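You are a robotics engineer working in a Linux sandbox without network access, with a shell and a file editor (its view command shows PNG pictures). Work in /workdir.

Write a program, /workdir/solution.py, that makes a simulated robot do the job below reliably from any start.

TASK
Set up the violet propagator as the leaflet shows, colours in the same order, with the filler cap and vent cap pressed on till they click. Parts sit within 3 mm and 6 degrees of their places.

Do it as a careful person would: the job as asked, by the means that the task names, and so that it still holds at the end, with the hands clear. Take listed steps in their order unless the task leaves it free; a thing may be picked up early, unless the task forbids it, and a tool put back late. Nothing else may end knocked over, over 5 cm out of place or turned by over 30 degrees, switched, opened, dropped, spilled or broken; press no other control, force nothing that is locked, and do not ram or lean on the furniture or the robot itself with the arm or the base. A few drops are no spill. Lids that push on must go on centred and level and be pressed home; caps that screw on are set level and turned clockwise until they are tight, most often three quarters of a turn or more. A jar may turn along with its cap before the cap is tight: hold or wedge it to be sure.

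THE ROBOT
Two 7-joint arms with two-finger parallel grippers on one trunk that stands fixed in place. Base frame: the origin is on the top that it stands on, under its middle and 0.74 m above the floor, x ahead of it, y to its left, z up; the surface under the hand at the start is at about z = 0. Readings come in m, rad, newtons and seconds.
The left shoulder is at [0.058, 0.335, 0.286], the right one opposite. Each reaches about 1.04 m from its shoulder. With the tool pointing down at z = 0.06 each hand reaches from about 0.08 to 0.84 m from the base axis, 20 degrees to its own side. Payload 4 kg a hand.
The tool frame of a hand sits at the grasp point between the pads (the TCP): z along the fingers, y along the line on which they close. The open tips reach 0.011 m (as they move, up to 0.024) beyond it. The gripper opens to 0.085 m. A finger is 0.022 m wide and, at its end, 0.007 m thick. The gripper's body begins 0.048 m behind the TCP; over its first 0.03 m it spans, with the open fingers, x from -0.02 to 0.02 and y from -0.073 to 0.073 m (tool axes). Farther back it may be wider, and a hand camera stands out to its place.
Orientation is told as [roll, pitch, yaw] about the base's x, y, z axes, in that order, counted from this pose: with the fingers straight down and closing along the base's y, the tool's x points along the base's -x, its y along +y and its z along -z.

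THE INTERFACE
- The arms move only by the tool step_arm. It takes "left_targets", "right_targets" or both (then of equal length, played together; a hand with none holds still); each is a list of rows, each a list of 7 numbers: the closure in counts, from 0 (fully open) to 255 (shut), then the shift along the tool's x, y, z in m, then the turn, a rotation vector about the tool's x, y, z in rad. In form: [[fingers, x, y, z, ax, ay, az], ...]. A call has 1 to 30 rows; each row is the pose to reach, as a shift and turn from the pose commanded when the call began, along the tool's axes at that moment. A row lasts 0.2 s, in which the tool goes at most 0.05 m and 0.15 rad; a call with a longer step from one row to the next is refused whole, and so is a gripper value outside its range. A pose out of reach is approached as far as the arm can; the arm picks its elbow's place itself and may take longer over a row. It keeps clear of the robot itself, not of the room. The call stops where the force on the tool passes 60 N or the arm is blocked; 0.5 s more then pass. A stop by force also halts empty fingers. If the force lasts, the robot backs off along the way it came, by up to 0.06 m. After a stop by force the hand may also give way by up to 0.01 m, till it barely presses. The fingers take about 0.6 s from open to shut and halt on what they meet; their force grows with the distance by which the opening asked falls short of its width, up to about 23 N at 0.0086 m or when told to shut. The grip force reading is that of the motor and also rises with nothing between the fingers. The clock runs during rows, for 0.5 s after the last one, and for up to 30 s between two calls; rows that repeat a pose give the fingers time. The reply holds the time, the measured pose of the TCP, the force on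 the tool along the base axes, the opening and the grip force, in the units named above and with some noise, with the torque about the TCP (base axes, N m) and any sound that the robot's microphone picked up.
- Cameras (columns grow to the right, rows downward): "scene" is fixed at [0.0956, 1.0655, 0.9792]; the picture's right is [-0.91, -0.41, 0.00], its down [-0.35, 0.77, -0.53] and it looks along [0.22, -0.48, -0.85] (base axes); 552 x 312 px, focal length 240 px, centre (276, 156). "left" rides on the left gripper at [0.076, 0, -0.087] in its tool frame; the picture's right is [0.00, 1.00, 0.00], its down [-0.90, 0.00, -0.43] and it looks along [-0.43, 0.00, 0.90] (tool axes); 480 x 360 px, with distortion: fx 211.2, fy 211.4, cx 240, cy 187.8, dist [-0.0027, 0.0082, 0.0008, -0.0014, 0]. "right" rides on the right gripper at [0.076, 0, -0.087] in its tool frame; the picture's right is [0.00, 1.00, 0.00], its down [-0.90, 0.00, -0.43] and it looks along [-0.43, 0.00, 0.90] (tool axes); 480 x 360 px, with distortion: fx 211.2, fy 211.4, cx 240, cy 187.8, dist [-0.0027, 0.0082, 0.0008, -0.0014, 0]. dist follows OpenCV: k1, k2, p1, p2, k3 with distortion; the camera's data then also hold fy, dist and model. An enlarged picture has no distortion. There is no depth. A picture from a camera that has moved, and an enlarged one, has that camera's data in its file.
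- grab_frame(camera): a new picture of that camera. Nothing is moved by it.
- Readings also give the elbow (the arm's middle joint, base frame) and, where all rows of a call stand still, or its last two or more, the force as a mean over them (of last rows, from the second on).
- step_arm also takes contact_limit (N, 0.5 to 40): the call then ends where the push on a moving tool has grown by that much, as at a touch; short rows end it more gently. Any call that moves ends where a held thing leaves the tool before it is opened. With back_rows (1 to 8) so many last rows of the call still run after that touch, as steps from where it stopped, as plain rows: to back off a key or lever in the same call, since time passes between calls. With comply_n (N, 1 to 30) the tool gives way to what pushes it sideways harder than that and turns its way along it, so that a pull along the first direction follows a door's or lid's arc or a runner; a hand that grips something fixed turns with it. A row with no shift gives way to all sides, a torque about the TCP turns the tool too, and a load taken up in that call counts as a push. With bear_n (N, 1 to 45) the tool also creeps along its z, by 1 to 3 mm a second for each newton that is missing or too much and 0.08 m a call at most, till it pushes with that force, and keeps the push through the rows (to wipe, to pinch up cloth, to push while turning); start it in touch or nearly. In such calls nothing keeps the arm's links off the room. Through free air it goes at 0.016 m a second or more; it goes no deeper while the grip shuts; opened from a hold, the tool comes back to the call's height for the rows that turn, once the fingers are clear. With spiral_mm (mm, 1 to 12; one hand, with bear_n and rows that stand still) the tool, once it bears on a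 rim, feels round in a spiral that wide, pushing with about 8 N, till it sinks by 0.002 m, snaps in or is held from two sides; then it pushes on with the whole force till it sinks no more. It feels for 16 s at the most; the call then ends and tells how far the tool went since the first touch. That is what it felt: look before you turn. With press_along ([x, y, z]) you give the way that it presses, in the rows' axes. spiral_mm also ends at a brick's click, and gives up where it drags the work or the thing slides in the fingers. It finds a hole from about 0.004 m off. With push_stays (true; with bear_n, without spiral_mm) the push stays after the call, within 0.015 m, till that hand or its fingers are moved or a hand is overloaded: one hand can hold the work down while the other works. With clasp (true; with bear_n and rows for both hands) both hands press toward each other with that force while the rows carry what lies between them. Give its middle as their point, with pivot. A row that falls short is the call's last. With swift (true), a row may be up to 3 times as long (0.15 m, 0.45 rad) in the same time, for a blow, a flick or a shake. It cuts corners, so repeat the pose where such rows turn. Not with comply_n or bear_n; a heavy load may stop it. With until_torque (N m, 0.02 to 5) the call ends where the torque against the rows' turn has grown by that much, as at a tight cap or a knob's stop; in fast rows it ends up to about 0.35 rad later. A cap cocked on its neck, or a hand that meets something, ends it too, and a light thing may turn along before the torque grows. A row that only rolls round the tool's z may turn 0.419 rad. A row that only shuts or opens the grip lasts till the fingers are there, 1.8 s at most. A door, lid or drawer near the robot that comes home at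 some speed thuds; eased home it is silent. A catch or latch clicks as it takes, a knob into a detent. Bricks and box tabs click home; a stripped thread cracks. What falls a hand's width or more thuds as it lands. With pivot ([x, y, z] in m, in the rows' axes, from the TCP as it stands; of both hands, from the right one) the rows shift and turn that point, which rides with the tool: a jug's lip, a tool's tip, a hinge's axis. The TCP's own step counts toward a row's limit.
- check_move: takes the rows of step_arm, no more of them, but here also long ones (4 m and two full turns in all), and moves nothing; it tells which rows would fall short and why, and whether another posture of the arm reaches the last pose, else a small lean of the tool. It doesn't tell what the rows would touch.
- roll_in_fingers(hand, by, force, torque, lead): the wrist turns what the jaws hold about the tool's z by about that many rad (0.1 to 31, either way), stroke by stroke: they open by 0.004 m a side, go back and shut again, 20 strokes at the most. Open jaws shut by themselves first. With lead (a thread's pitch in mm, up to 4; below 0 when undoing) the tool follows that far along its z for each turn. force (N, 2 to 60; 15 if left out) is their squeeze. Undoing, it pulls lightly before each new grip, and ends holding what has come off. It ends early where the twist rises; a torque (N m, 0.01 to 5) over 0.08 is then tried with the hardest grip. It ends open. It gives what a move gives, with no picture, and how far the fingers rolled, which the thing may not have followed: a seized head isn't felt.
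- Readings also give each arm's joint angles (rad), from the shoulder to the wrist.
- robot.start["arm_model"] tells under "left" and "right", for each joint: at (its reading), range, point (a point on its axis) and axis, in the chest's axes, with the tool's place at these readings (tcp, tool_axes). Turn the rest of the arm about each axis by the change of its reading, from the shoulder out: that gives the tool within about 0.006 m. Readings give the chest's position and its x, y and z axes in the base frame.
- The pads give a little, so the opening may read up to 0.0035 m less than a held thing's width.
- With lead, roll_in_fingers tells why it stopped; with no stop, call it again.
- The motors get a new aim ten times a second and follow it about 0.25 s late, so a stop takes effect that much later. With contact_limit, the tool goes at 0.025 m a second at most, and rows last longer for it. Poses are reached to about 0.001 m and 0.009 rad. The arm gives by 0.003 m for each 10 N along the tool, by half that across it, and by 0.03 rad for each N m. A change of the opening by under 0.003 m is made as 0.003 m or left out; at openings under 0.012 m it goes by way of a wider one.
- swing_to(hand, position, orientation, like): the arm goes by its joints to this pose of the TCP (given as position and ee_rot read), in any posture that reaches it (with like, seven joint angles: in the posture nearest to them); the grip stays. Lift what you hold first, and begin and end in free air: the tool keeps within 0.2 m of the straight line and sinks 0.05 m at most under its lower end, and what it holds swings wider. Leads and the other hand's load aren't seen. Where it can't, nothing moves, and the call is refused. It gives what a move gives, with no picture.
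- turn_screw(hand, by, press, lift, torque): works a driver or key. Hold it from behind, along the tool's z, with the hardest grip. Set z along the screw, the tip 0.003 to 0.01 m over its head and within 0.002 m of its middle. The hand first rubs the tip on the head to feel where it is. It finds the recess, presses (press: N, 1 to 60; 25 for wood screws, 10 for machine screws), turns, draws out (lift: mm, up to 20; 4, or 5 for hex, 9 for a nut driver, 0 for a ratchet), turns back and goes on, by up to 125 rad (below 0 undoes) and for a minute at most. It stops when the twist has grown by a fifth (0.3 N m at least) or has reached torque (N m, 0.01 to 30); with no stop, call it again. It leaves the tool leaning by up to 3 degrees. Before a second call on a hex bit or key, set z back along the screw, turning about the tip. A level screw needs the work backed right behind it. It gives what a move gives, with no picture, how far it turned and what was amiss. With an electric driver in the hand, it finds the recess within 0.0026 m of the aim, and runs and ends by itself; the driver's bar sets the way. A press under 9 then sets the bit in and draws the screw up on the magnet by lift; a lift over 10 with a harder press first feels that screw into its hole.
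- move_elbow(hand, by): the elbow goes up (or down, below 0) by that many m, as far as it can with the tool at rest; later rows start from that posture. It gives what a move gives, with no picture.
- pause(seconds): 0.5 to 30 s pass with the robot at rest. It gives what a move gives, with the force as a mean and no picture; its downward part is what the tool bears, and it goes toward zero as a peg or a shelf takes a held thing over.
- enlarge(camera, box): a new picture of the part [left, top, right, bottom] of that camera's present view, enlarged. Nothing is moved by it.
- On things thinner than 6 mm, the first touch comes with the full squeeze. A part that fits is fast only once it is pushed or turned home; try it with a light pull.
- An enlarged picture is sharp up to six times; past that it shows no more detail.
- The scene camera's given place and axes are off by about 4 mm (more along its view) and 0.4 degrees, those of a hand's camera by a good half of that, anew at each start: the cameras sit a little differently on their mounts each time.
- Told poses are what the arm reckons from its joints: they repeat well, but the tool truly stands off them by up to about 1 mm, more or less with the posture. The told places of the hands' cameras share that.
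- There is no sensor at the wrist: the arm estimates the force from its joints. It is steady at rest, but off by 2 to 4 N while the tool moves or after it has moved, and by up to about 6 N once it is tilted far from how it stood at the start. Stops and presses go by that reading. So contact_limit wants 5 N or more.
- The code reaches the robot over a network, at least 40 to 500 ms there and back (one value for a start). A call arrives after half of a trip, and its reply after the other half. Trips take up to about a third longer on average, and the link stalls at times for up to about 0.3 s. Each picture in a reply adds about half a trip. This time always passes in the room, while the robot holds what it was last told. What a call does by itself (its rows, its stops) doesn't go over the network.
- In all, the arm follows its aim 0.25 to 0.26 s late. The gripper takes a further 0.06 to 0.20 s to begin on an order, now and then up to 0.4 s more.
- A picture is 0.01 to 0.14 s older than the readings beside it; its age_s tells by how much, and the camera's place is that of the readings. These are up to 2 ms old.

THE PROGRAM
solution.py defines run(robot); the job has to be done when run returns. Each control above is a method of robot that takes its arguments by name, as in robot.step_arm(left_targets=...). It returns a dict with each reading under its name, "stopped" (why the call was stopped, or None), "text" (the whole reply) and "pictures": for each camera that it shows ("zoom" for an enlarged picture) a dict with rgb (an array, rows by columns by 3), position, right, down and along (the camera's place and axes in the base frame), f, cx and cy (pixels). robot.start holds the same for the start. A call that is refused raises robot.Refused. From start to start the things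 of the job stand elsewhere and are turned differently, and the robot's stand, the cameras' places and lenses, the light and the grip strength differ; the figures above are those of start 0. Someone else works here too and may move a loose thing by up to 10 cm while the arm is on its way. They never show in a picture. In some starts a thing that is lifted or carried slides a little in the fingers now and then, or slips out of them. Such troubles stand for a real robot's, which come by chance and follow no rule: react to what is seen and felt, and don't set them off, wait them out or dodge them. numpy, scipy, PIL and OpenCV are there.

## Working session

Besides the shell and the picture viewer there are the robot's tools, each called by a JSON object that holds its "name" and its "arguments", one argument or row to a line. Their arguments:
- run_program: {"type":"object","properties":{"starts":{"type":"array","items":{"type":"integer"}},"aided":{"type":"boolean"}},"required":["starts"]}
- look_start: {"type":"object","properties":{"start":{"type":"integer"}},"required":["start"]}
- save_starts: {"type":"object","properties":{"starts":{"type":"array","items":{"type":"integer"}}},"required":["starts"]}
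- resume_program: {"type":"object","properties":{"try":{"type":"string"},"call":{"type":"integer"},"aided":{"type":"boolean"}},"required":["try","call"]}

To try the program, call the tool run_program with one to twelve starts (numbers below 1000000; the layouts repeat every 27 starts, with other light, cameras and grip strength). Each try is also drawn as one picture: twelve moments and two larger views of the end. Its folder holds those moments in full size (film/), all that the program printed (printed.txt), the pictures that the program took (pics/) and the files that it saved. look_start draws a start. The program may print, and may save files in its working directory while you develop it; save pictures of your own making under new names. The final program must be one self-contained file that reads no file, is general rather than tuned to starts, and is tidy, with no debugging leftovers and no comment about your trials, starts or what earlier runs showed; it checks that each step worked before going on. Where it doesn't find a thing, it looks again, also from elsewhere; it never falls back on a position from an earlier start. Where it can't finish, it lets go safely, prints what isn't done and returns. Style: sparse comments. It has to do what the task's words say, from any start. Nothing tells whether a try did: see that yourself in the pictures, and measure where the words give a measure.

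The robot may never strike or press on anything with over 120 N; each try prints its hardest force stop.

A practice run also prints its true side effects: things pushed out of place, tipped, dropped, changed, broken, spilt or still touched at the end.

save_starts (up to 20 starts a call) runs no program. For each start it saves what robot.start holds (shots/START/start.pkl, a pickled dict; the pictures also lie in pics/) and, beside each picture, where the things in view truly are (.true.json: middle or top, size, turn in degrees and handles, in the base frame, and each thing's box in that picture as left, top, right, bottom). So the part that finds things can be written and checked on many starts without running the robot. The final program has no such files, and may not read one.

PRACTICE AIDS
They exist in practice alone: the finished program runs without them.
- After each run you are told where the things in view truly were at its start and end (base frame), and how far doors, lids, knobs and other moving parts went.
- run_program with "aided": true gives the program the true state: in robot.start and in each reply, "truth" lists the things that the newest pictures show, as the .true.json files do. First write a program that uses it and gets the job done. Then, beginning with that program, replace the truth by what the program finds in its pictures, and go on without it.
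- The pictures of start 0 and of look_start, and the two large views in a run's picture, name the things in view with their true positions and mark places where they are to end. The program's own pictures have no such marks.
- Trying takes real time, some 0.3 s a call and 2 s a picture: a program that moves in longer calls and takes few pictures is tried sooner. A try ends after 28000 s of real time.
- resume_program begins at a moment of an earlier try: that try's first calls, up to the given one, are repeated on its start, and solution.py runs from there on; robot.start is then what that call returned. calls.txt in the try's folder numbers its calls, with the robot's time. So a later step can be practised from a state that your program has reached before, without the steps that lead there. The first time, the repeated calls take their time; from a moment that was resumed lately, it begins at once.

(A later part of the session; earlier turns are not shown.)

```bash
cd /workdir; cat src/d_scene.py
```

```text
# ---------------------------------------------------------------- the things on the table

# How far a fitted pose may stray: along x, y and z, then about them.
STANDING = (20 * MM, 20 * MM, 0.3 * MM, 0.003, 0.003, 0.2)
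TUMBLED = (20 * MM, 20 * MM, 10 * MM, 0.3, 0.3, 0.3)
UNSURE = (0, 0, 2 * MM, 0.005, 0.005, 0)
SLOTTED = (1 * MM, 1.2 * MM, 0.3 * MM, 0.1, 0.02, 0.04)
SEATED = (2 * MM, 2 * MM, 2 * MM, 0.05, 0.05, 0.05)
KNOWN = (1 * MM, 1 * MM, 0.3 * MM, 0.001, 0.001, 0.001)
GRIPPED = (1 * MM, 0.3 * MM, 1 * MM, 0.007, 0.027, 0.013)
PINCHED = (0.4 * MM, 0.2 * MM, 0.5 * MM, 0.004, 0.006, 0.004)
HINGED = (0.4 * MM, 0.3 * MM, 0.4 * MM, 0.01, 0.05, 0.01)

QUARTER = np.pi / 2
ROUND, HALF_TURN, ACROSS = np.arange(24) * np.pi / 12, (0, np.pi), (QUARTER, -QUARTER)
PITCHES = np.arange(-7, 8) * 0.15
WORKPLACE = np.array([0.3, 0.35, 0])
SIDEWAYS, OVER, FACE_UP = (0, QUARTER, 0), (0, np.pi, 0), (QUARTER, 0, 0)


@dataclass
class Hold:
    """A way to take a part. Sizes are in mm."""

    pinch: tuple               # the place for the finger tips
    width: float               # between the fingers
    yaws: tuple = (0,)         # turns of the hand
    side: tuple = (0, 0, 0)    # the turn from the part's top to the side that the hand comes from
    deep: float = 0.0          # how far the tips go past the pinch
    give: tuple = GRIPPED
    lean: float = 0.0          # the least that the hand has to lean

    @property
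    def point(self):
        return np.array(self.pinch) * MM

    def fits(self, opening):
        return max(self.width - 5.5, 0.8) < opening / MM < self.width + 2.5

    def grasp(self, yaw, pitch):
        """The tool's pose on the part; a leaning finger has its lowest corner near the pinch."""
        pose = tool((0, 0, 0), 0, pitch)
        tips = 10 * MM * np.array([np.sign(pitch) * (np.cos(2 * pitch) - np.cos(pitch)), 0, abs(np.sin(pitch))])
        pose = shifted(pose, tips - pose[:3, 2] * tip_reach(self.width * MM) - UP * self.deep * MM)
        return frame(self.point, turn(self.side) @ turn(UP * yaw)) @ pose


@dataclass(eq=False)
class Thing:
    """A thing of the kit. Sizes are in mm, in its own frame, or in its support's for seat."""

    name: str
    shape: Shape
    colour: str = None
    alike: tuple = (0,)        # turns that make no difference to it
    holds: tuple = ()
    falls: tuple = ()          # turns after which it lies still on the table
    support: str = None
    seat: tuple = None
    entry: float = 0.0         # the height over its seat at which it is about to touch
    clear: float = 0.0         # the height over its seat at which it passes over the rest
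    play: tuple = (1, 1)       # how far off it may come down, along x and y
    home: float = 8.0          # it is in, if it first bears no higher over its seat
    blind: bool = False        # it hides its seat when it is close to it
    clicks: bool = False

    def __post_init__(self):
        self.small, self.upright = self.shape.length < 0.1, flat(0, 0, 8 * MM * (self.shape is LABEL))
        self.stances = [self.upright] + [self.shape.laid(about) for about in self.falls]
        self.stance = self.upright
        self.pose = self.hold = self.rides = None
        self.held = self.done = self.lost = self.upset = False

    @property
    def middle(self):
        return apply(self.pose, self.shape.middle)

    @property
    def corners(self):
        return apply(self.pose, self.shape.corners)

    @property
    def slotted(self):
        return self.shape is LABEL and tilt_of(self.stance) < 0.3

    @property
    def handle(self):
        """Points round the piece of it that the fingers take."""
        pinch, near = self.holds[0].point, NECK.corners if self.shape is DOME else self.shape.corners
        return apply(self.pose, pinch + 1.2 * (near - pinch).clip(-0.06, 0.06))

    @property
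    def overhead(self):
        """How far the hand has to rise from it to be clear."""
        return (self.shape.top(self.pose) - apply(self.pose, self.hold.point))[2] + 0.022

    @cached_property
    def grasps(self):
        """All poses of the tool on it, each with its hold and with how little it is liked."""
        return [(hold, hold.grasp(yaw, pitch), 3 * bool(rank) + 2 * np.cos(yaw) ** 2 * (self.shape is DOME))
                for rank, hold in enumerate(self.holds) for yaw in hold.yaws for pitch in PITCHES[abs(PITCHES) >= hold.lean]]

    def turns(self, stance):
        """Whether a turn on the table makes a difference to it in this stance."""
        return self.alike is not ROUND or abs(stance[2, 2]) < 0.9

    def nearest(self, pose):
        """Of the poses that are alike to this one, that which is turned most like its own."""
        return max((pose @ flat(0, 0, 0, angle) for angle in self.alike),
                   key=lambda other: other[:3, 0] @ self.pose[:3, 0])


def kit():
    """The parts in the order in which the leaflet puts them together, the trough first."""
    pot = [Hold((0, 0, 37), 52), Hold((0, 0, 41), 52, HALF_TURN, SIDEWAYS, 8)]
    label = [Hold((0, 0, 27), 2, give=PINCHED), Hold((0, 0, 34), 26, ACROSS, FACE_UP, 2, HINGED, 0.4)]
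    filler = [Hold((0, 0, 7), 23.6), Hold((0, 0, 8), 23.6, HALF_TURN, SIDEWAYS, 6), Hold((0, 0, 11), 23.6, side=OVER)]
    vent = [Hold((0, 0, 3), 38), Hold((0, 0, 6), 38, HALF_TURN, SIDEWAYS, 8), Hold((0, 0, 10), 38, side=OVER)]
    return [
        Thing("trough", TROUGH, "green", HALF_TURN),
        Thing("holder", HOLDER, "grey", holds=[Hold((0, 14, 45), 7.6, ACROSS)],
              support="trough", seat=(0, 0, 4), entry=47, clear=70, home=5),
        *(Thing(f"{colour} pot", POT, colour, ROUND, pot, [(0, 1.34, 0), (0, 2.5, 0)],
                support="holder", seat=(x, HOLE_Y, 6.7), entry=36, clear=55, play=(1.5, 1.5))
          for colour, x in zip(ORDER, PLACES_X)),
        *(Thing(f"{colour} label", LABEL, colour, HALF_TURN, label, [FACE_UP],
                support="holder", seat=(x, SLOT_Y, 40), entry=15, clear=35, play=(1, 0.3))
          for colour, x in zip(ORDER, PLACES_X)),
        Thing("filler cap", FILLER, "red", ROUND, filler, [SIDEWAYS, OVER],
              support="holder", seat=(0, FILLER_Y, 40), entry=10, clear=35, play=(0.5, 0.5), home=5, clicks=True),
        Thing("dome", DOME, None, HALF_TURN, [Hold((0, 0, 78), 34, ROUND[:12])],
              support="trough", seat=(0, 0, 40), entry=9, clear=70, play=(0.5, 0.5), home=3.5, blind=True),
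        Thing("vent cap", VENT, "green", ROUND, vent, [SIDEWAYS, OVER],
              support="dome", seat=(0, 0, 87.3), entry=10, clear=62, play=(0.5, 0.5), home=4.5, blind=True, clicks=True)]


def colour_share(fit, views):
    """The share of a shape's visible surface that has its colour."""
    hits, back = [], inv(fit.pose)
    for view in views:
        outline = np.clip(view.project(apply(fit.pose, fit.shape.corners)), 0, view.size - 1)
        pixels = np.stack(np.meshgrid(*np.linspace(outline.min(0), outline.max(0), 32)[1:-1].T), -1).reshape(-1, 2)
        met, points = fit.shape.coloured(apply(back, view.eye), apply(back, view.ground(pixels, 0)))
        points = apply(fit.pose, points[met])
        hits += list(view.at(view.colours[fit.colour], points[view.shows(points, fit.blockers)]))
    return np.sum(hits) / max(len(hits), 8)


def plainness(fit, views):
    """How evenly a round shape's top is shaded from afar, from 0 to 1."""
    top = apply(fit.pose, np.vstack([ring(0, 0, part * fit.shape.high[0] / MM, fit.shape.high[2] / MM)
                                     for part in (0.2, 0.4, 0.6, 0.8)]))
    spreads = [view.at(view.tint[..., 1], top).std() for view in views
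               if view.f < 1000 * norm(top[0] - view.eye) and view.shows(top, fit.blockers).all()]
    return 1 / (1 + (np.median(spreads or [0.1]) / 0.2) ** 4)


def best_covers(shape, score, starts, turning, rising=False):
    """Distinct poses at which the shape covers its colour best, with their scores."""
    swing, kept = 3 / shape.length * turning, []
    found = [climb(score, pose, min(shape.length / 5, 0.03), swing, np.eye(3)[:2 + rising])
             for pose in sorted(starts, key=score, reverse=True)[:8 + 4 * turning]]
    for value, pose in sorted(found, key=lambda entry: -entry[0]):
        if all(gap(pose, other) > 0.01 or turning and norm(turn_of(pose @ inv(other))) > 0.45 for _, other in kept):
            kept.append((value, pose))
    return kept[:3]


def rim_search(views, skip, centre, radius, half_x, half_y):
    """Distinct poses at which a pale outline of this size may lie on the table."""
    cell = 3 * MM
    count = int(radius / cell)
    axis = np.arange(-count, count + 1) * cell
    grid = np.stack([*np.meshgrid(axis + centre[0], axis + centre[1]), np.full((len(axis),) * 2, cell / 2)], -1)
    total, weight = np.zeros((2, len(axis), len(axis)), np.float32)
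    for view, hidden in zip(views, skip):
        pixels = view.project(grid).astype(np.float32)
        pale = cv2.remap(view.tint[..., 2] - view.tint[..., 0] * 0.8, pixels, None, cv2.INTER_LINEAR)
        ridge = cv2.morphologyEx(cv2.GaussianBlur(pale, (0, 0), 0.8), cv2.MORPH_TOPHAT, np.ones((7, 7)))
        shown = cv2.erode(cv2.remap(1 - hidden.astype(np.float32), pixels, None, cv2.INTER_NEAREST), np.ones((5, 5)))
        shown /= norm(grid - view.eye, axis=2) ** 3
        total += np.minimum(ridge, 0.15) * shown
        weight += shown
    ridge = total / (weight + 1e-6)
    ridge -= cv2.blur(ridge, (9, 9)) * (weight > 0)
    a, b, found = round(half_x / cell), round(half_y / cell), []
    for degrees in range(0, 180, 2):
        rotation = cv2.getRotationMatrix2D((count, count), degrees, 1)
        turned = cv2.warpAffine(ridge, rotation, ridge.shape)
        long = cv2.dilate(cv2.blur(turned, (a, 1)), np.ones((3, 1)))
        short = cv2.dilate(cv2.blur(turned, (1, 2 * b)), np.ones((1, 3)))
        sides = [np.roll(long, (j * b, i * a // 2), (0, 1)) for i in (-1, 1) for j in (-1, 1)]
        sides += [np.roll(short, i * a, 1) for i in (-1, 1)]
        score = sum(np.log(np.maximum(side, 0) + 0.002) for side in sides)
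        for _ in range(3):
            _, best, _, where = cv2.minMaxLoc(score)
            cv2.circle(score, where, 12, -99, -1)
            x, y = (cv2.invertAffineTransform(rotation) @ (*where, 1) - count) * cell + centre[:2]
            found.append((best, flat(x, y, 0, np.radians(degrees))))
    kept = []
    for _, pose in sorted(found, key=lambda entry: -entry[0]):
        if all(gap(pose, other) > 0.04 for other in kept):
            kept.append(pose)
    return kept


def raised_points(views):
    """Points above the table that two pictures agree on."""
    sift, features, points = cv2.SIFT_create(contrastThreshold=0.02), [], [np.zeros((0, 3))]
    for view in views:
        grey = cv2.normalize(view.tint.mean(2), None, 0, 255, cv2.NORM_MINMAX, cv2.CV_8U)
        spots, marks = sift.detectAndCompute(grey, view.open.astype(np.uint8))
        if len(spots) > 2:
            rays = np.c_[(cv2.KeyPoint_convert(spots) - view.centre) / view.f, np.ones(len(spots))]
            features.append((view.eye, (rays / norm(rays, axis=1)[:, None]) @ view.pose[:3, :3].T, marks))
    for (eye_a, rays_a, marks_a), (eye_b, rays_b, marks_b) in itertools.combinations(features, 2):
        pairs = np.array([(m.queryIdx, m.trainIdx) for m, n in cv2.BFMatcher().knnMatch(marks_a, marks_b, 2)
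                          if m.distance < 0.8 * n.distance], int).reshape(-1, 2)
        a, b = rays_a[pairs[:, 0]], rays_b[pairs[:, 1]]
        normal = np.cross(a, b)
        sine = norm(normal, axis=1) + 1e-9
        far = np.sum(np.cross(eye_b - eye_a, b) * normal, 1) / sine ** 2
        met = (np.abs(normal @ (eye_b - eye_a)) / sine < 4 * MM) & (sine > 0.12) & (far > 0.1) & (far < 1.0)
        points.append((eye_a + a * far[:, None])[met])
    points = np.vstack(points)
    return points[(points[:, 2] > 0.02) & (points[:, 2] < 0.28)]


def leaflets_among(points):
    """Leaning sheets through the points: the pose of each foot's middle, and its half width."""
    found = []
    while len(points) > 12:
        best = np.zeros(len(points), bool)
        for yaw in np.radians(np.arange(360)):
            depth = points @ (-np.sin(yaw), np.cos(yaw), -LEAN)
            near = np.abs(depth[:, None] - depth[::1 + len(depth) // 60]) < 7 * MM
            if near.sum(0).max() > best.sum():
                best, best_yaw = near[:, near.sum(0).argmax()], yaw
        along = points @ (np.cos(best_yaw), np.sin(best_yaw), 0)
        window = best & (np.abs(along - along[best, None] - 0.2) < 0.21)
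        best = window[window.sum(1).argmax()]
        if best.sum() < 12 or np.ptp(points[best, 2]) < 0.08:
            break
        depth = points @ (-np.sin(best_yaw), np.cos(best_yaw), -LEAN)
        slope, offset = np.polyfit(along[best], depth[best], 1)
        low, high = along[best].min(), along[best].max()
        middle = (low + high) / 2
        pose = flat(0, 0, 0, best_yaw) @ flat(middle, offset + slope * middle, 0, slope)
        found.append((pose, np.clip(0.41 - (high - low) / 2, 0.21, 0.26)))
        points = points[np.abs(apply(inv(pose), points)[:, 0]) > 0.25]
    return found


class Scene:
    def __init__(self):
        self.things = {thing.name: thing for thing in kit() + [Thing("stand", STAND)]}
        self.leaflets, self.clutter, self.visited, self.places = [], [], [], []

    def __getitem__(self, name):
        return self.things[name]

    def others(self, *left_out):
        return [thing for thing in self.things.values() if thing.pose is not None and thing not in left_out]

    def riders(self, thing):
        return [other for other in self.others(thing) if thing.pose is not None and thing.rides and other.rides == thing.rides]

    def load(self, thing):
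        """The corners of what has been set on a thing, as far as it stands out of it."""
        top = thing.shape.solids[0].corners[:, 2].max()
        return [np.maximum(apply(inv(thing.pose) @ other.pose, solid.corners), (-1, -1, top))
                for other in self.riders(thing) if other.done for solid in other.shape.bulk]

    def seat(self, thing):
        return self[thing.support].pose @ flat(*np.array(thing.seat) * MM)

    def place(self, thing, pose):
        """Notes where a thing is, and so where those are that move with it."""
        for other in self.riders(thing):
            other.pose = level(pose @ inv(thing.pose)) @ other.pose
        thing.pose, thing.lost = pose, False
        self.visited.append(thing.corners[:, :2])

    def blockers(self, thing, pose):
        """What may hide a thing, if it is at pose."""
        riders = self.riders(thing)
        poses = {other: level(pose @ inv(thing.pose)) @ other.pose if other in riders else other.pose
                 for other in self.others(thing)}
        return [(other.shape.cover + other.shape.glass * thing.small, at, 0.3 * MM if other.held else 1 * MM)
                for other, at in poses.items() if gap(at, pose) < (other.shape.length + thing.shape.length) / 2 + 0.12]

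    def fit(self, thing, pose, views, reach, give=STANDING, rest=None, shape=None, **options):
        rest = slid(thing.stance, pose) if rest is None else rest
        give = give if views[0].camera.fitted else np.maximum(give, UNSURE)
        fit = Fit(shape or thing.shape, thing.colour, pose, give, self.blockers(thing, pose), rest, **options)
        fit.settle(views, reach)
        dome = self["dome"]
        if thing.colour and not (thing.shape is TROUGH and (dome.held or dome.done)):
            fit.share = colour_share(fit, views)
        fit.score = fit.support ** 3 * fit.share ** 0.5
        return fit

    def refit(self, thing, views, reach):
        if not thing.slotted:
            return self.fit(thing, thing.pose, views, reach)
        slots = [thing.nearest(self["stand"].pose @ flat(x * MM, 0) @ thing.upright) for x in STAND_X]
        slot = next((slot for slot in slots if gap(slot, thing.pose) < 0.015), slid(thing.stance, thing.pose))
        return self.fit(thing, slot, views, max(reach, 5 * MM), SLOTTED, slot, pivot=UP * 7 * MM)

    def measure(self, thing, views):
        """The best fit of a thing at its place, or near it if it may have been moved."""
        fit, starts = self.refit(thing, views, 5 * MM), []
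        if fit.score < 0.7 and not thing.small:
            starts += [thing.pose @ flat(x * MM, y * MM) for x, y in ((12, 0), (-12, 0), (24, 0), (-24, 0), (0, 12), (0, -12))]
        if fit.score < (0.7 if starts else 0.25) and thing.shape is not STAND:
            starts += [other.pose for other in self.search(thing, views[:1], thing.middle, 0.15)]
        others = [self.fit(thing, pose, views, 5 * MM) for pose in starts]
        better = [other for other in others if other.score > 1.15 * fit.score and other.hits > fit.hits]
        return max([fit] + better, key=lambda fit: fit.score)

    def taken(self, view, thing):
        """The pixels that the hand, a leaflet or another thing like this one accounts for."""
        mask = ~view.open
        for pose, half in self.leaflets:
            mask |= view.paint([sheet(half)], pose)
        for other in self.others(thing, *self.riders(thing)):
            if other.held or thing.colour in (other.colour, None) or other.shape is POT and thing.colour in ("green", "grey"):
                mask |= view.paint(other.shape.cover + other.shape.solids, other.pose, 3 * MM)
        return mask

    @staticmethod
    def guesses(thing, stance, views, skip, centre, radius):
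        """Poses in a stance that put the thing on a patch of its colour."""
        shape, guesses = thing.shape, []
        heights = apply(stance, shape.corners)[:, 2]
        for view, hidden in zip(views, skip):
            own, light = view.colours[thing.colour] & ~hidden, (view.tint - view.camera.table).mean(2)
            patches = [own & (light < limit) for limit in ((9, -0.15, -0.5) if thing.colour == "grey" else (9,))]
            patches += [view.colours["green"] & ~hidden] * (shape is POT)
            for middle, yaw, length in itertools.chain(*(
                    blobs(view, patch, heights.min() + (0.1 if shape is HOLDER else 0.75) * np.ptp(heights)) for patch in patches)):
                pose = flat(*middle, 0, yaw) @ frame((0, 0, stance[2, 3]), stance[:3, :3])
                pose[:2, 3] += middle - apply(pose, shape.middle)[:2]
                if (0.25 < length / shape.length < 2.4 and norm(middle - centre[:2]) < radius + shape.length / 2
                        and all(gap(pose, other) > 8 * MM for other in guesses)):
                    guesses.append(pose)
        turns = ROUND[::4] if abs(stance[2, 2]) < 0.9 else {HOLDER: HALF_TURN, LABEL: ROUND[:12:4]}.get(shape, (0,))
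        return [frame(middle) @ flat(0, 0, 0, angle) @ frame(-middle) @ pose
                for pose in guesses for middle in [apply(pose, shape.middle)] for angle in turns]

    def plausibility(self, thing, fit):
        """Small if a tumbled part would hang in the air, stick in the table or lie where a strange thing stands."""
        points, bottom = apply(fit.pose, thing.shape.skin[::10]), apply(fit.pose, thing.shape.corners)[:, 2].min()
        air = min([bottom] + [solid.distance(apply(inv(other.pose), points)).min()
                              for other in self.others(thing) for solid in other.shape.bulk])
        strange = any(norm(spot - fit.middle[:2]) < 0.02 for spot in self.clutter)
        return (1 - 0.9 * strange) / (1 + (max(air, -2 * bottom, 0) / 0.01) ** 2)

    def search(self, thing, views, centre, radius, tumbled=False):
        """Fits of a thing within radius of centre, the likeliest first.

        If it may have tumbled, it is also tried lying down and resting on other things.
        """
        shape, skip, fits = thing.shape, [self.taken(view, thing) for view in views], []
        for stance in thing.stances if tumbled else [thing.stance]:
            if shape is DOME:
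                outlines = rim_search(views, skip, centre, radius + 0.18, 162 * MM, 54 * MM)[:int(2 + 15 * radius)]
                found = [(0.25, self.fit(thing, pose, views, 12 * MM).pose) for pose in outlines]
            else:
                starts = [pose for floor in ((0, 0.04, 0.11) if tumbled else (0,))
                          for pose in self.guesses(thing, shifted(stance, UP * floor), views, skip, centre, radius)]
                cover = partial(overlap, shape, thing.colour, views, skip, load=self.load(thing))
                found = best_covers(shape, cover, starts, thing.turns(stance), tumbled)
                if thing.rides and thing.pose is not None and not tumbled:
                    found.append((cover(thing.pose), thing.pose))
            for score, pose in found:
                free = tumbled and self.fit(thing, pose, views, 8 * MM, TUMBLED, pose)
                pose = slid(stance, free.pose if tumbled else pose)
                fit = self.fit(thing, pose, views, 6 * MM, rest=pose)
                if tumbled and free.score > 1.3 * fit.score:
                    fit, free.rest = free, free.pose
                fit.score *= score * (plainness(fit, views) if shape is VENT and stance is thing.upright else 1)
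                fit.score *= self.plausibility(thing, fit) if tumbled else 1
                fits.append(fit)
        return sorted(fits, key=lambda fit: -fit.score)

    def search_labels(self, views, centre, radius):
        """Finds the labels as the row in which their stand holds them."""
        skip, starts = [], []
        for view in views:
            skip.append(~view.open)
            for pot in self.others():
                if pot.shape is POT:
                    skip[-1] |= view.paint(POT.cover, pot.pose, 3 * MM)
            spots = [(colour, middle) for colour in ORDER
                     for middle, _, length in blobs(view, view.colours[colour] & ~skip[-1], 0.045)
                     if length < 0.05 and norm(middle - centre[:2]) < radius]
            for (colour_a, a), (colour_b, b) in itertools.combinations(spots, 2):
                steps = round(norm(b - a) / 0.04)
                if 1 <= steps <= 3 and colour_a != colour_b:
                    pose = flat(*(a + b) / 2, 8 * MM, np.arctan2(*(b - a)[::-1]))
                    starts += [pose @ flat(0.04 * (k - (3 - steps) / 2), 0) for k in range(4 - steps)]
        best = 0.9
        for _, row in best_covers(ROW, partial(overlap, ROW, "label", views, skip), starts, True):
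            places = [row @ flat(x * MM, 0) for x in STAND_X]
            scores = np.sqrt([[overlap(LABEL, colour, views, skip, place) for place in places] for colour in ORDER])
            match = linear_sum_assignment(scores, maximize=True)
            if scores[match].sum() > best:
                best = scores[match].sum()
                for colour, k in zip(ORDER, match[1]):
                    self[f"{colour} label"].pose, self[f"{colour} label"].rides = places[k], "stand"
                self["stand"].pose, self["stand"].rides = shifted(row, -UP * 8 * MM), "stand"
        return best > 0.9

    def search_clutter(self, views, bases):
        """Coloured things that are no part of the kit, as spots on the table."""
        spots = np.mgrid[-0.3:0.8:0.01, -0.6:1.3:0.01, 0.015:0.02].reshape(3, -1).T
        seen, strange = np.zeros((2, len(spots)))
        for view in views:
            known = ~view.open | view.paint(MAST + bases, np.eye(4))
            for pose, half in self.leaflets:
                known |= view.paint([sheet(half)], pose)
            for thing in self.others():
                known |= view.paint(thing.shape.cover + thing.shape.solids, thing.pose, 6 * MM)
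            shown = view.frames(spots)
            shown[shown] = ~view.at(known, spots[shown])
            seen += shown
            strange[shown] += view.at(view.colours["yellow"] | view.colours["green"], spots[shown])
        self.clutter = list(spots[(strange > 0.5 * seen) & (strange > 1), :2])

    def take_stock(self, views, bases):
        """Finds all things in a sweep's pictures; gives whether each was seen clearly."""
        self.leaflets = leaflets_among(raised_points(views))
        loose = [thing for thing in self.things.values() if thing.shape not in (LABEL, STAND)]
        for thing in self.things.values():
            thing.pose = thing.rides = None
        for thing in loose:
            fits = self.search(thing, views, WORKPLACE, 0.85)
            thing.lost = True
            if fits and fits[0].score > 0.015:
                self.place(thing, fits[0].pose)
        self["trough"].rides = "trough"
        found = self.search_labels(views, WORKPLACE, 0.85)
        self.places = [thing.middle[:2] for thing in self.others()]
        self.search_clutter(views, bases)
        return found and not any(thing.lost for thing in loose)
```

```bash
cd /workdir; cat src/e_room.py; sed -n 1,250p src/f_job.py
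```

```text
# ---------------------------------------------------------------- keeping clear

DICE = np.random.default_rng(0)


class Room:
    """What one arm has to keep clear of, as maps of heights with ever wider margins."""

    CORNER, CELLS = np.array([-0.8, -1.2]), (2000, 2800)
    COSTS = {25: 0.0, 15: 0.1, 8: 0.4, 4: 1.0, 2: 2.0, 0: 5.0}

    def __init__(self, scene, arm, other_body, left_out=()):
        self.arm, self.other = arm, other_body
        blocks = [apply(thing.pose, solid.corners) for thing in scene.others(*left_out) for solid in thing.shape.bulk]
        blocks += [apply(pose, rect(0, 97 + z * LEAN / 2, half / MM, 97 - z * LEAN / 2, z + 12))
                   for pose, half in scene.leaflets for z in range(0, 265, 12)]
        blocks += [ring(*spot / MM, 20, 135) for spot in scene.clutter]
        self.walls = ConvexHull(np.vstack([block[:, :2] for block in blocks] + scene.visited)).equations
        self.backs = [(way, max(way @ foot + 0.12, (np.vstack(scene.visited) @ way).max() + 0.03))
                      for pose, _ in scene.leaflets for way, foot in [pose[:2, 1::2].T]]
        blocks += [solid.corners for solid in MAST]
        blocks += [ring(*foot[:2] / MM, 50, 340) for foot in (arm.kin.shoulder, other_body[0])]
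        outlines = sorted(((int(np.ceil(block[:, 2].max() / MM)), cv2.convexHull(self.cells(block)[:, ::-1].copy()))
                           for block in blocks), key=lambda entry: entry[0])
        self.heights = {}
        for margin in (55, *self.COSTS):
            self.heights[margin] = heights = np.zeros(self.CELLS, np.int16)
            for top, outline in outlines:
                cv2.fillConvexPoly(heights, outline, top)
                cv2.polylines(heights, [outline], True, top, max(1, 2 * margin))

    def cells(self, points):
        return np.clip(np.round((points[:, :2] - self.CORNER) / MM), 0, np.array(self.CELLS) - 1).astype(np.int32)

    def free(self, points, margin, upward=1.0):
        i, j = self.cells(points).T
        return bool(np.all(points[:, 2] / MM - margin * upward > self.heights[margin][i, j]))

    def hides(self, point, pose):
        """Whether anything stands between a point and the camera of a hand at pose."""
        return not self.free(np.linspace(point + UP * 2 * MM, apply(pose, MOUNT[:3, 3]), 40)[1:], 0)

    def outside(self, points):
        """How far the points stand out of the space that is known to have no wall in it."""
        return max(0.0, (points[:, :2] @ self.walls[:, :2].T + self.walls[:, 2]).max())

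    def leeway(self, joints):
        """What the links have to spare before the mast and from the other arm; below 0 if they meet anything.

        A wall is taken to stand right behind the leaflets.
        """
        body = self.arm.body(joints)
        if not self.free(body[24:-3], 55) or any((body[:, :2] @ way).max() > limit for way, limit in self.backs):
            return -1.0
        return min(np.hypot(np.maximum(body[:-3, 0], 0), body[:-3, 1]).min() - 0.1, cdist(body, self.other).min() - 0.125)

    def rate(self, pose, widths, lift):
        """The cost of having the hand at pose and straight above it, with the joint angles."""
        cost = 0.0
        for width in widths:
            hand = hand_points(round(width / MM))
            upward = np.clip((hand[:, 2].max() - hand[:, 2] - 0.01) / 0.05, 0, 1)
            points = apply(pose, hand) + UP * 2 * MM
            cost = max(cost, next((c for m, c in self.COSTS.items() if self.free(points, m, upward)), np.inf))
        outside = self.outside(points[::20])
        if cost == np.inf or outside > 0.12:
            return np.inf, None
        postures = []
        for height in (0, lift):
            postures.append(self.arm.kin.posture(shifted(pose, UP * height)))
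            leeway = -1 if postures[-1] is None else self.leeway(postures[-1])
            if leeway < 0:
                return np.inf, None
            cost += 40 * max(0, 0.03 - leeway)
        spare = np.min(np.abs(np.array(postures)[:, :, None] - self.arm.kin.range))
        return cost + 20 * outside + 8 * max(0, 0.25 - spare) + 3 * max(0, 0.7 - postures[1][3]), postures[0]

    def passable(self, start, end, margin):
        arm = self.arm
        points = hand_points(round(arm.width / MM))[::2]
        if arm.held:
            points = np.vstack([points, apply(arm.grip, arm.held.shape.skin[::2])])
        tilt = max(tilt_of(arm.kin.forward(joints)[0] @ arm.grip) for joints in (start, end)) if arm.held else 0
        count = int(np.max(np.abs(end - start) * (50, 50, 40, 40, 25, 25, 15)) * (15 / margin) ** 0.5) + 1
        for part in DICE.permutation(np.linspace(0, 1, count + 1)):
            joints = start + part * (end - start)
            pose = arm.kin.forward(joints)[0]
            world = apply(pose, points)
            if (not self.free(world, margin) or self.outside(world[::20]) > 0.13 or self.leeway(joints) < 0
                    or arm.held and tilt_of(pose @ arm.grip) > tilt + 0.4):
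                return False
        return True

    def waypoint(self, start, end):
        """A posture somewhere between two others, or None."""
        arm = self.arm
        along, turned = (arm.kin.forward(start + part * (end - start))[0] for part in DICE.uniform(-0.1, 1.1, 2))
        if arm.held:
            like = arm.kin.forward((start, end)[DICE.integers(2)])[0]
            turned = flat(0, 0, 0, yaw_of(turned) - yaw_of(like)) @ like
        bearing = arm.kin.bearing(along[:3, 3]) + DICE.normal(0, 0.2)
        position = arm.kin.around(bearing, DICE.uniform(0.14, 0.66), DICE.uniform(0.12, 0.42))
        return arm.kin.posture(frame(position, turned[:3, :3]))

    def route(self, goal):
        """Postures that lead from over the hand's place to over the goal."""
        arm, ends = self.arm, []
        for pose in (arm.pose, goal):
            lifted = [(rise, arm.kin.posture(shifted(pose, UP * rise), 0.02)) for rise in (0, 0.03, 0.06, 0.1, 0.16, 0.24)]
            ends.append([(rise, joints) for rise, joints in lifted if joints is not None])
        ends[0] = [(0, arm.joints)] + [entry for entry in ends[0] if entry[0]]
        for margin, extra in ((15, 0), (15, 100), (8, 250), (4, 250)) if ends[1] else ():
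            entries = ends[0] + ends[1] + [(0, self.waypoint(arm.joints, ends[1][0][1])) for _ in range(extra)]
            role = [0] * len(ends[0]) + [1] * len(ends[1]) + [2] * extra
            kept = [k for k, (_, joints) in enumerate(entries) if joints is not None and self.passable(joints, joints, margin)]
            nodes = np.array([entries[k][1] for k in kept]).reshape(-1, 7)
            costs = np.full((len(kept) + 2,) * 2, np.inf)
            costs[:-2, :-2] = cdist(nodes, nodes, w=(1, 4, 1, 1, 0.5, 0.5, 0.3)) + 0.3
            for node, k in enumerate(kept):
                if role[k] < 2:
                    costs[node, role[k] - 2] = costs[role[k] - 2, node] = 0.01 + 6 * entries[k][0]
            checked = set()
            for _ in range(3000):
                before = dijkstra(costs, indices=len(kept), return_predecessors=True)[1]
                if before[-1] < 0:
                    break
                path = [before[-1]]
                while before[path[0]] != len(kept):
                    path.insert(0, before[path[0]])
                for a, b in zip(path, path[1:]):
                    if (a, b) not in checked and not self.passable(nodes[a], nodes[b], margin):
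                        costs[a, b] = costs[b, a] = np.inf
                        break
                    checked.add((a, b))
                else:
                    return entries[kept[path[0]]][0], nodes[path]
        raise NoWay(f"the {arm.name} arm finds no free way")

    def travel(self, goal):
        arm = self.arm
        for _ in range(2):
            rise, knots = self.route(goal)
            if not rise:
                break
            arm.rise(rise)
        for start, end in zip(knots, knots[1:]):
            hops = int(np.max(np.abs(end - start) / (0.8, 0.8, 1.5, 1.2, 1.5, 1.5, 2.6))) + 1
            for joints in np.linspace(start, end, hops + 1)[1:]:
                arm.swing(joints)
        if gap(arm.pose, goal) > 4 * MM:
            arm.go(goal)

    def viewpoint(self, point, distance, dislikes):
        """A free pose of the tool that aims the camera at point, past what the hand holds."""
        arm, options = self.arm, []
        for aim in np.outer((1, 1.3, 1.7), (0, -0.4 if arm.held else -0.15, 1)) * distance:
            for yaw, pitch in itertools.product(np.arange(16) * np.pi / 8, (-0.3, 0, 0.25, 0.5, 0.75, 1.0)):
                pose = tool((0, 0, 0), yaw, pitch)
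                pose[:3, 3] = point - apply(pose @ MOUNT, aim)
                cost, joints = self.rate(pose, [arm.width], 0.02)
                if cost < 1 and self.passable(joints, joints, 15):
                    cost = 3 * cost + sum(dislike(pose) for dislike in dislikes) + 0.15 * norm(joints - arm.joints)
                    options.append((cost, len(options), pose))
            if options:
                return min(options)[2]
        raise NoWay(f"the {arm.name} arm finds no place to look from")


# ---------------------------------------------------------------- the job

NUDGES = np.array([(0, 0), (0, 0), (0, 2), (0, -2), (2, 0), (-2, 0), (0, 4), (0, -4)])


def awkward(pose):
    """What it costs to have the hand lean like this."""
    pitch = np.arcsin(np.clip(pose[2, 0], -1, 1))
    return 0.9 * abs(pitch) + pitch ** 2 - 0.35 * pitch + 6 * abs(pose[2, 1]) if pose[2, 2] < -0.5 else np.inf


def unlike(yaws):
    """A dislike of poses that face the same way as these."""
    return lambda pose: sum(2 * max(0, np.cos(yaw_of(pose) - yaw)) for yaw in yaws)


def abeam(thing, sine):
    """A dislike of poses from which a thing's long side is not seen at this slant."""
    def dislike(pose):
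        sight = apply(inv(thing.pose) @ pose, MOUNT[:3, 3]) - thing.shape.middle
        return (4 * abs(sine * norm(sight) - abs(sight[1])) + 2 * abs(sight[0])) / norm(sight)
    return dislike


class Job:
    """The left arm does the work; the right one helps with what is out of its reach."""

    def __init__(self, robot):
        self.scene, self.troubles = Scene(), (Trouble, robot.Refused)
        self.arms = self.left, self.right = Arm(robot, "left"), Arm(robot, "right")
        self.sweeps = 0
        for arm in self.arms:
            self.scene.visited += [arm.body(arm.joints)[:, :2], ring(*arm.kin.shoulder[:2] / MM, 200, 0)[:, :2]]

    def other(self, arm):
        return self.right if arm is self.left else self.left

    def room(self, arm, *left_out):
        """The arm's room while the other one is parked."""
        other = self.other(arm)
        return Room(self.scene, arm, other.body(other.kin.posture(self.parking(other))), left_out + (arm.held,))

    def parking(self, arm):
        bearing = 1.1 * (arm is self.left)
        return tool(arm.kin.around(bearing, 0.22, 0.45), bearing + np.pi + np.copysign(1.5, arm.kin.side))

    def park(self, arm):
        if gap(arm.pose, self.parking(arm)) > 0.02:
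            other = self.other(arm)
            Room(self.scene, arm, other.body(other.joints), [arm.held]).travel(self.parking(arm))

    def face(self, arm, point, distance, *dislikes):
        self.park(self.other(arm))
        room = self.room(arm)
        room.travel(room.viewpoint(point, distance, dislikes))

    # ------------------------------------------------------------ finding things

    def sweep(self):
        """Pictures from all round the left arm's foot, each time from other places."""
        arm, views = self.left, []
        self.park(self.right)
        bearings = np.radians([95, 63, 31, -1, -30, -58]) - 0.2 * (self.sweeps % 2)
        stops = [(bearing, 0.05) for bearing in np.linspace(bearings[-1], bearings[0], 5)]
        for bearing, pitch in stops + [(bearing, 0.75) for bearing in bearings]:
            pose = tool(arm.kin.around(bearing, 0.31 - 0.05 * (self.sweeps % 3), 0.36), bearing + np.pi, pitch)
            self.scene.visited.append(apply(pose, hand_points(85)[::50])[:, :2])
            try:
                self.room(arm).travel(pose)
                views.append(arm.look())
            except self.troubles:
                self.scene.visited.pop()
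        self.sweeps += 1
        return views

    def survey(self):
        views = self.sweep()
        self.left.learn_table(views)
        self.right.learn_table([self.right.look()])
        bases = [cone(*arm.kin.shoulder[:2] / MM, 55, 0, 55, 340) for arm in self.arms]
        if not self.scene.take_stock(views, bases):
            self.scene.take_stock(views + self.sweep(), bases)

    def calibrate(self, arm):
        """Fits the camera's seat on the hand to views of the holder from three sides."""
        holder, views, yaws = self.scene["holder"], [], []
        for _ in range(3):
            self.face(arm, holder.middle, 0.22, unlike(yaws))
            yaws.append(yaw_of(arm.pose))
            views += arm.look_over([apply(holder.pose, rect(0, 0, 75, 45, 40))])
            if self.follow(holder, views[-2:]) > 8 * MM and len(yaws) > 1:
                raise Trouble("the holder has moved while it was measured")
        fit = Fit(HOLDER, holder.colour, holder.pose, (0.02, 0.02, 0.2 * MM, 0.001, 0.001, 0.2),
                  self.scene.blockers(holder, holder.pose), slid(holder.stance, holder.pose))
        fit.refine(views, np.geomspace(6 * MM, 0.5 * MM, 8), arm.camera)
        self.scene.place(holder, fit.pose)
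        arm.camera.fitted = True

    def find_front(self):
        """Turns the trough's frame so that its white plate is on the -y side."""
        trough = self.scene["trough"]
        self.face(self.left, trough.middle, 0.3, abeam(trough, 0.7))
        view = self.left.look(trough.corners)
        self.follow(trough, [view])
        if apply(inv(trough.pose), view.eye)[1] > 0:
            trough.pose = trough.pose @ flat(0, 0, 0, np.pi)
        wall = np.mgrid[-80:81:4, -60.5:-60, 15:28:3].reshape(3, -1).T * MM
        wall = wall[view.shows(apply(trough.pose, wall), self.scene.blockers(trough, trough.pose))]
        light, aside = view.at(view.tint.mean(2), apply(trough.pose, wall)), np.abs(wall[:, 0])
        plate, beside = light[aside < 0.025], light[aside > 0.045]
        if min(len(plate), len(beside)) < 10:
            raise Trouble("the trough's wall is hidden")
        if np.median(plate) < np.median(beside) + 0.4:
            trough.pose = trough.pose @ flat(0, 0, 0, np.pi)

    def read_labels(self):
        """Looks at the row of labels from the side, to tell which stands where."""
        scene, stand = self.scene, self.scene["stand"]
        if stand.pose is not None:
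            self.face(self.left, stand.middle + UP * 0.03, 0.25, abeam(stand, 0.65))
            if scene.search_labels([self.left.look(apply(stand.pose, rect(0, 0, 140, 50, 40)))], stand.middle, 0.2):
                return
        scene.search_labels(self.sweep(), WORKPLACE, 0.85)
        raise Trouble("the labels were not where they seemed to be")

    def follow(self, thing, views):
        """Measures a thing afresh in a whole view and enlarged ones; gives how far it has moved."""
        scene, before = self.scene, thing.pose
        if thing.slotted:
            stand = scene.measure(scene["stand"], views)
            if thing.rides and stand.score > 0.2:
                scene.place(scene["stand"], stand.pose)
            fit = scene.refit(thing, views[1:], 3 * MM)
        else:
            fit = scene.measure(thing, views)
        if fit.score < 0.08:
            raise Lost(scene["trough"] if thing.done else thing)
        if thing.slotted:
            thing.pose = fit.pose
        else:
            scene.place(thing, thing.nearest(fit.pose))
        return gap(before, thing.pose)

    def look_around(self, arm, thing, centre):
        """Looks for a thing about centre till close views from two more sides bear it out; gives its fit."""
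        views, yaws, fit, agreed, room = [], [], None, 0, self.room(arm, thing)
        while len(views) < (6 if fit else 3):
            spot, close = fit.middle if fit else centre, bool(fit)
            slant = abeam(thing, 0.7) if self.scene.load(thing) else lambda pose: 5 * thing.small * room.hides(spot, pose)
            self.face(arm, spot, 0.16 + 0.4 * thing.shape.length if close else 0.34, unlike(yaws[-2:]), slant)
            yaws.append(yaw_of(arm.pose))
            views.append(arm.look(spot + (0.03 + thing.shape.length / 2) * CUBE if close else None, past_load=True))
            fits = [fit for fit in self.scene.search(thing, views, centre, 0.3, thing.upset) if fit.score > 0.02]
            fit = max(fits, key=lambda fit: fit.score / (0.04 + norm(fit.middle - centre) ** 2), default=None)
            agreed = agreed + 1 if close and fit and norm(fit.middle - spot) < 0.04 else 0
            if agreed >= 2 and fit.score > 0.035:
                return fit
        return None

    def seek(self, thing):
        """Looks for a thing about its last place, and then wherever a sweep shows its like."""
        scene = self.scene

        def centres():
            if thing.pose is not None:
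                yield thing.middle * (1, 1, 0)
            for fit in scene.search(thing, self.sweep(), WORKPLACE, 0.85, thing.upset)[:3]:
                yield fit.middle

        for arm in self.arms:
            if arm.held and arm.held.shape.length > LABEL.length:
                self.put_down(arm)
        for centre in centres():
            for arm in self.arms[::-1] if self.right.held else self.arms:
                with suppress(NoWay):
                    if not (fit := self.look_around(arm, thing, centre)):
                        break
                    thing.stance = fit.rest
                    if thing.shape is LABEL and not thing.slotted:
                        thing.rides = None
                    scene.place(thing, thing.nearest(fit.pose) if thing.rides and thing.pose is not None else fit.pose)
                    scene.clutter = [spot for spot in scene.clutter if norm(spot - thing.middle[:2]) > 0.045]
                    return
        thing.upset = bool(thing.support) and not thing.done
        raise Trouble(f"the {thing.name} is nowhere to be seen")

    # ------------------------------------------------------------ choosing a way

    @staticmethod
    def options(room, thing, hold, pose, grasp, lift):
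        """Costs, postures and poses of the tool at which it can have this grasp of a part at pose."""
        widths, top = np.array([0, 6 * MM]) + hold.width * MM, thing.shape.top(pose)
        for angle in thing.alike:
            hand = pose @ flat(0, 0, 0, angle) @ grasp
            if awkward(hand) < 3 and room.arm.kin.spans(hand) and not room.hides(top, hand):
                cost, joints = room.rate(hand, widths, lift)
                if cost < np.inf:
                    yield cost + awkward(hand), joints, hand

    def open_places(self, thing, stances):
        """A few poses of the part on the free table for each of the stances."""
        room, places = self.room(self.left, thing), np.array(self.scene.places)
        spots = sorted(((a + b) / 2 for a, b in itertools.combinations_with_replacement(places, 2)),
                       key=lambda spot: abs(norm(spot - self.left.kin.shoulder[:2]) - 0.38))
        for stance in stances:
            for yaw in ROUND[::3] if thing.turns(stance) else (0,):
                poses = []
                for margin, spot in itertools.product((55, 25), spots):
                    pose = flat(*spot, 0, yaw) @ stance
                    if (len(poses) < 4 and all(gap(pose, other) > 0.12 for other in poses)
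                            and room.free(apply(pose, thing.shape.skin[::20]) * (1, 1, 0) + UP * MM, margin, 0)):
                        poses.append(pose)
                yield from poses

    def stopovers(self, thing):
        """Places on the table, each with what it costs to get the part on from there to its seat."""
        poses = [self.scene.seat(thing), *self.open_places(thing, thing.stances[thing.shape is LABEL:])]
        rooms = [self.room(arm, thing) for arm in self.arms]
        costs = np.array([[dislike / 2 + min((cost for cost, *_ in self.options(room, thing, hold, pose, grasp, 0.06)),
                                             default=np.inf)
                           for room in rooms for hold, grasp, dislike in thing.grasps] for pose in poses])
        onward = dijkstra((costs[:, None] + costs).min(2) + 3, indices=0)
        return [(onward[k], poses[k]) for k in np.argsort(onward)[1:]]

    def best_grasp(self, arm, thing, goals):
        """The cost, the hold and the tool's pose on the part by which an arm best takes it to one of the goals."""
        room, best = self.room(arm, thing), (np.inf, None, None)
        bounds = [goals[0][0] + dislike + sum(min(awkward(pose @ flat(0, 0, 0, angle) @ grasp) for angle in thing.alike)
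                                              for pose in [thing.pose] + [goals[0][1]] * (len(goals) == 1))
                  for _, grasp, dislike in thing.grasps]
        for k in np.argsort(bounds):
            if bounds[k] >= best[0]:
                break
            hold, grasp, dislike = thing.grasps[k]
            picks = list(self.options(room, thing, hold, thing.pose, grasp, 0.06))
            puts = [(cost + onward, joints) for onward, goal in goals if picks and bounds[k] + onward - goals[0][0] < best[0]
                    for cost, joints, _ in self.options(room, thing, hold, goal, grasp, thing.clear * MM)]
            for (pick_cost, start, pick), (put_cost, end) in itertools.product(picks, puts):
                cost = dislike + pick_cost + put_cost + 0.15 * abs(end[6] - start[6]) + 0.08 * abs(start[6] - arm.joints[6])
                if cost < best[0]:
                    best = cost, hold, inv(thing.pose) @ pick
        return best

    def plan(self, thing):
        """The arm, the hold and the tool's pose on the part: straight to its seat, or else by a stopover."""
        for straight in (True, False):
            goals = [(0, self.scene.seat(thing))] if straight else self.stopovers(thing)
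            choices = [(*self.best_grasp(arm, thing, goals), arm) for arm in self.arms if goals]
```

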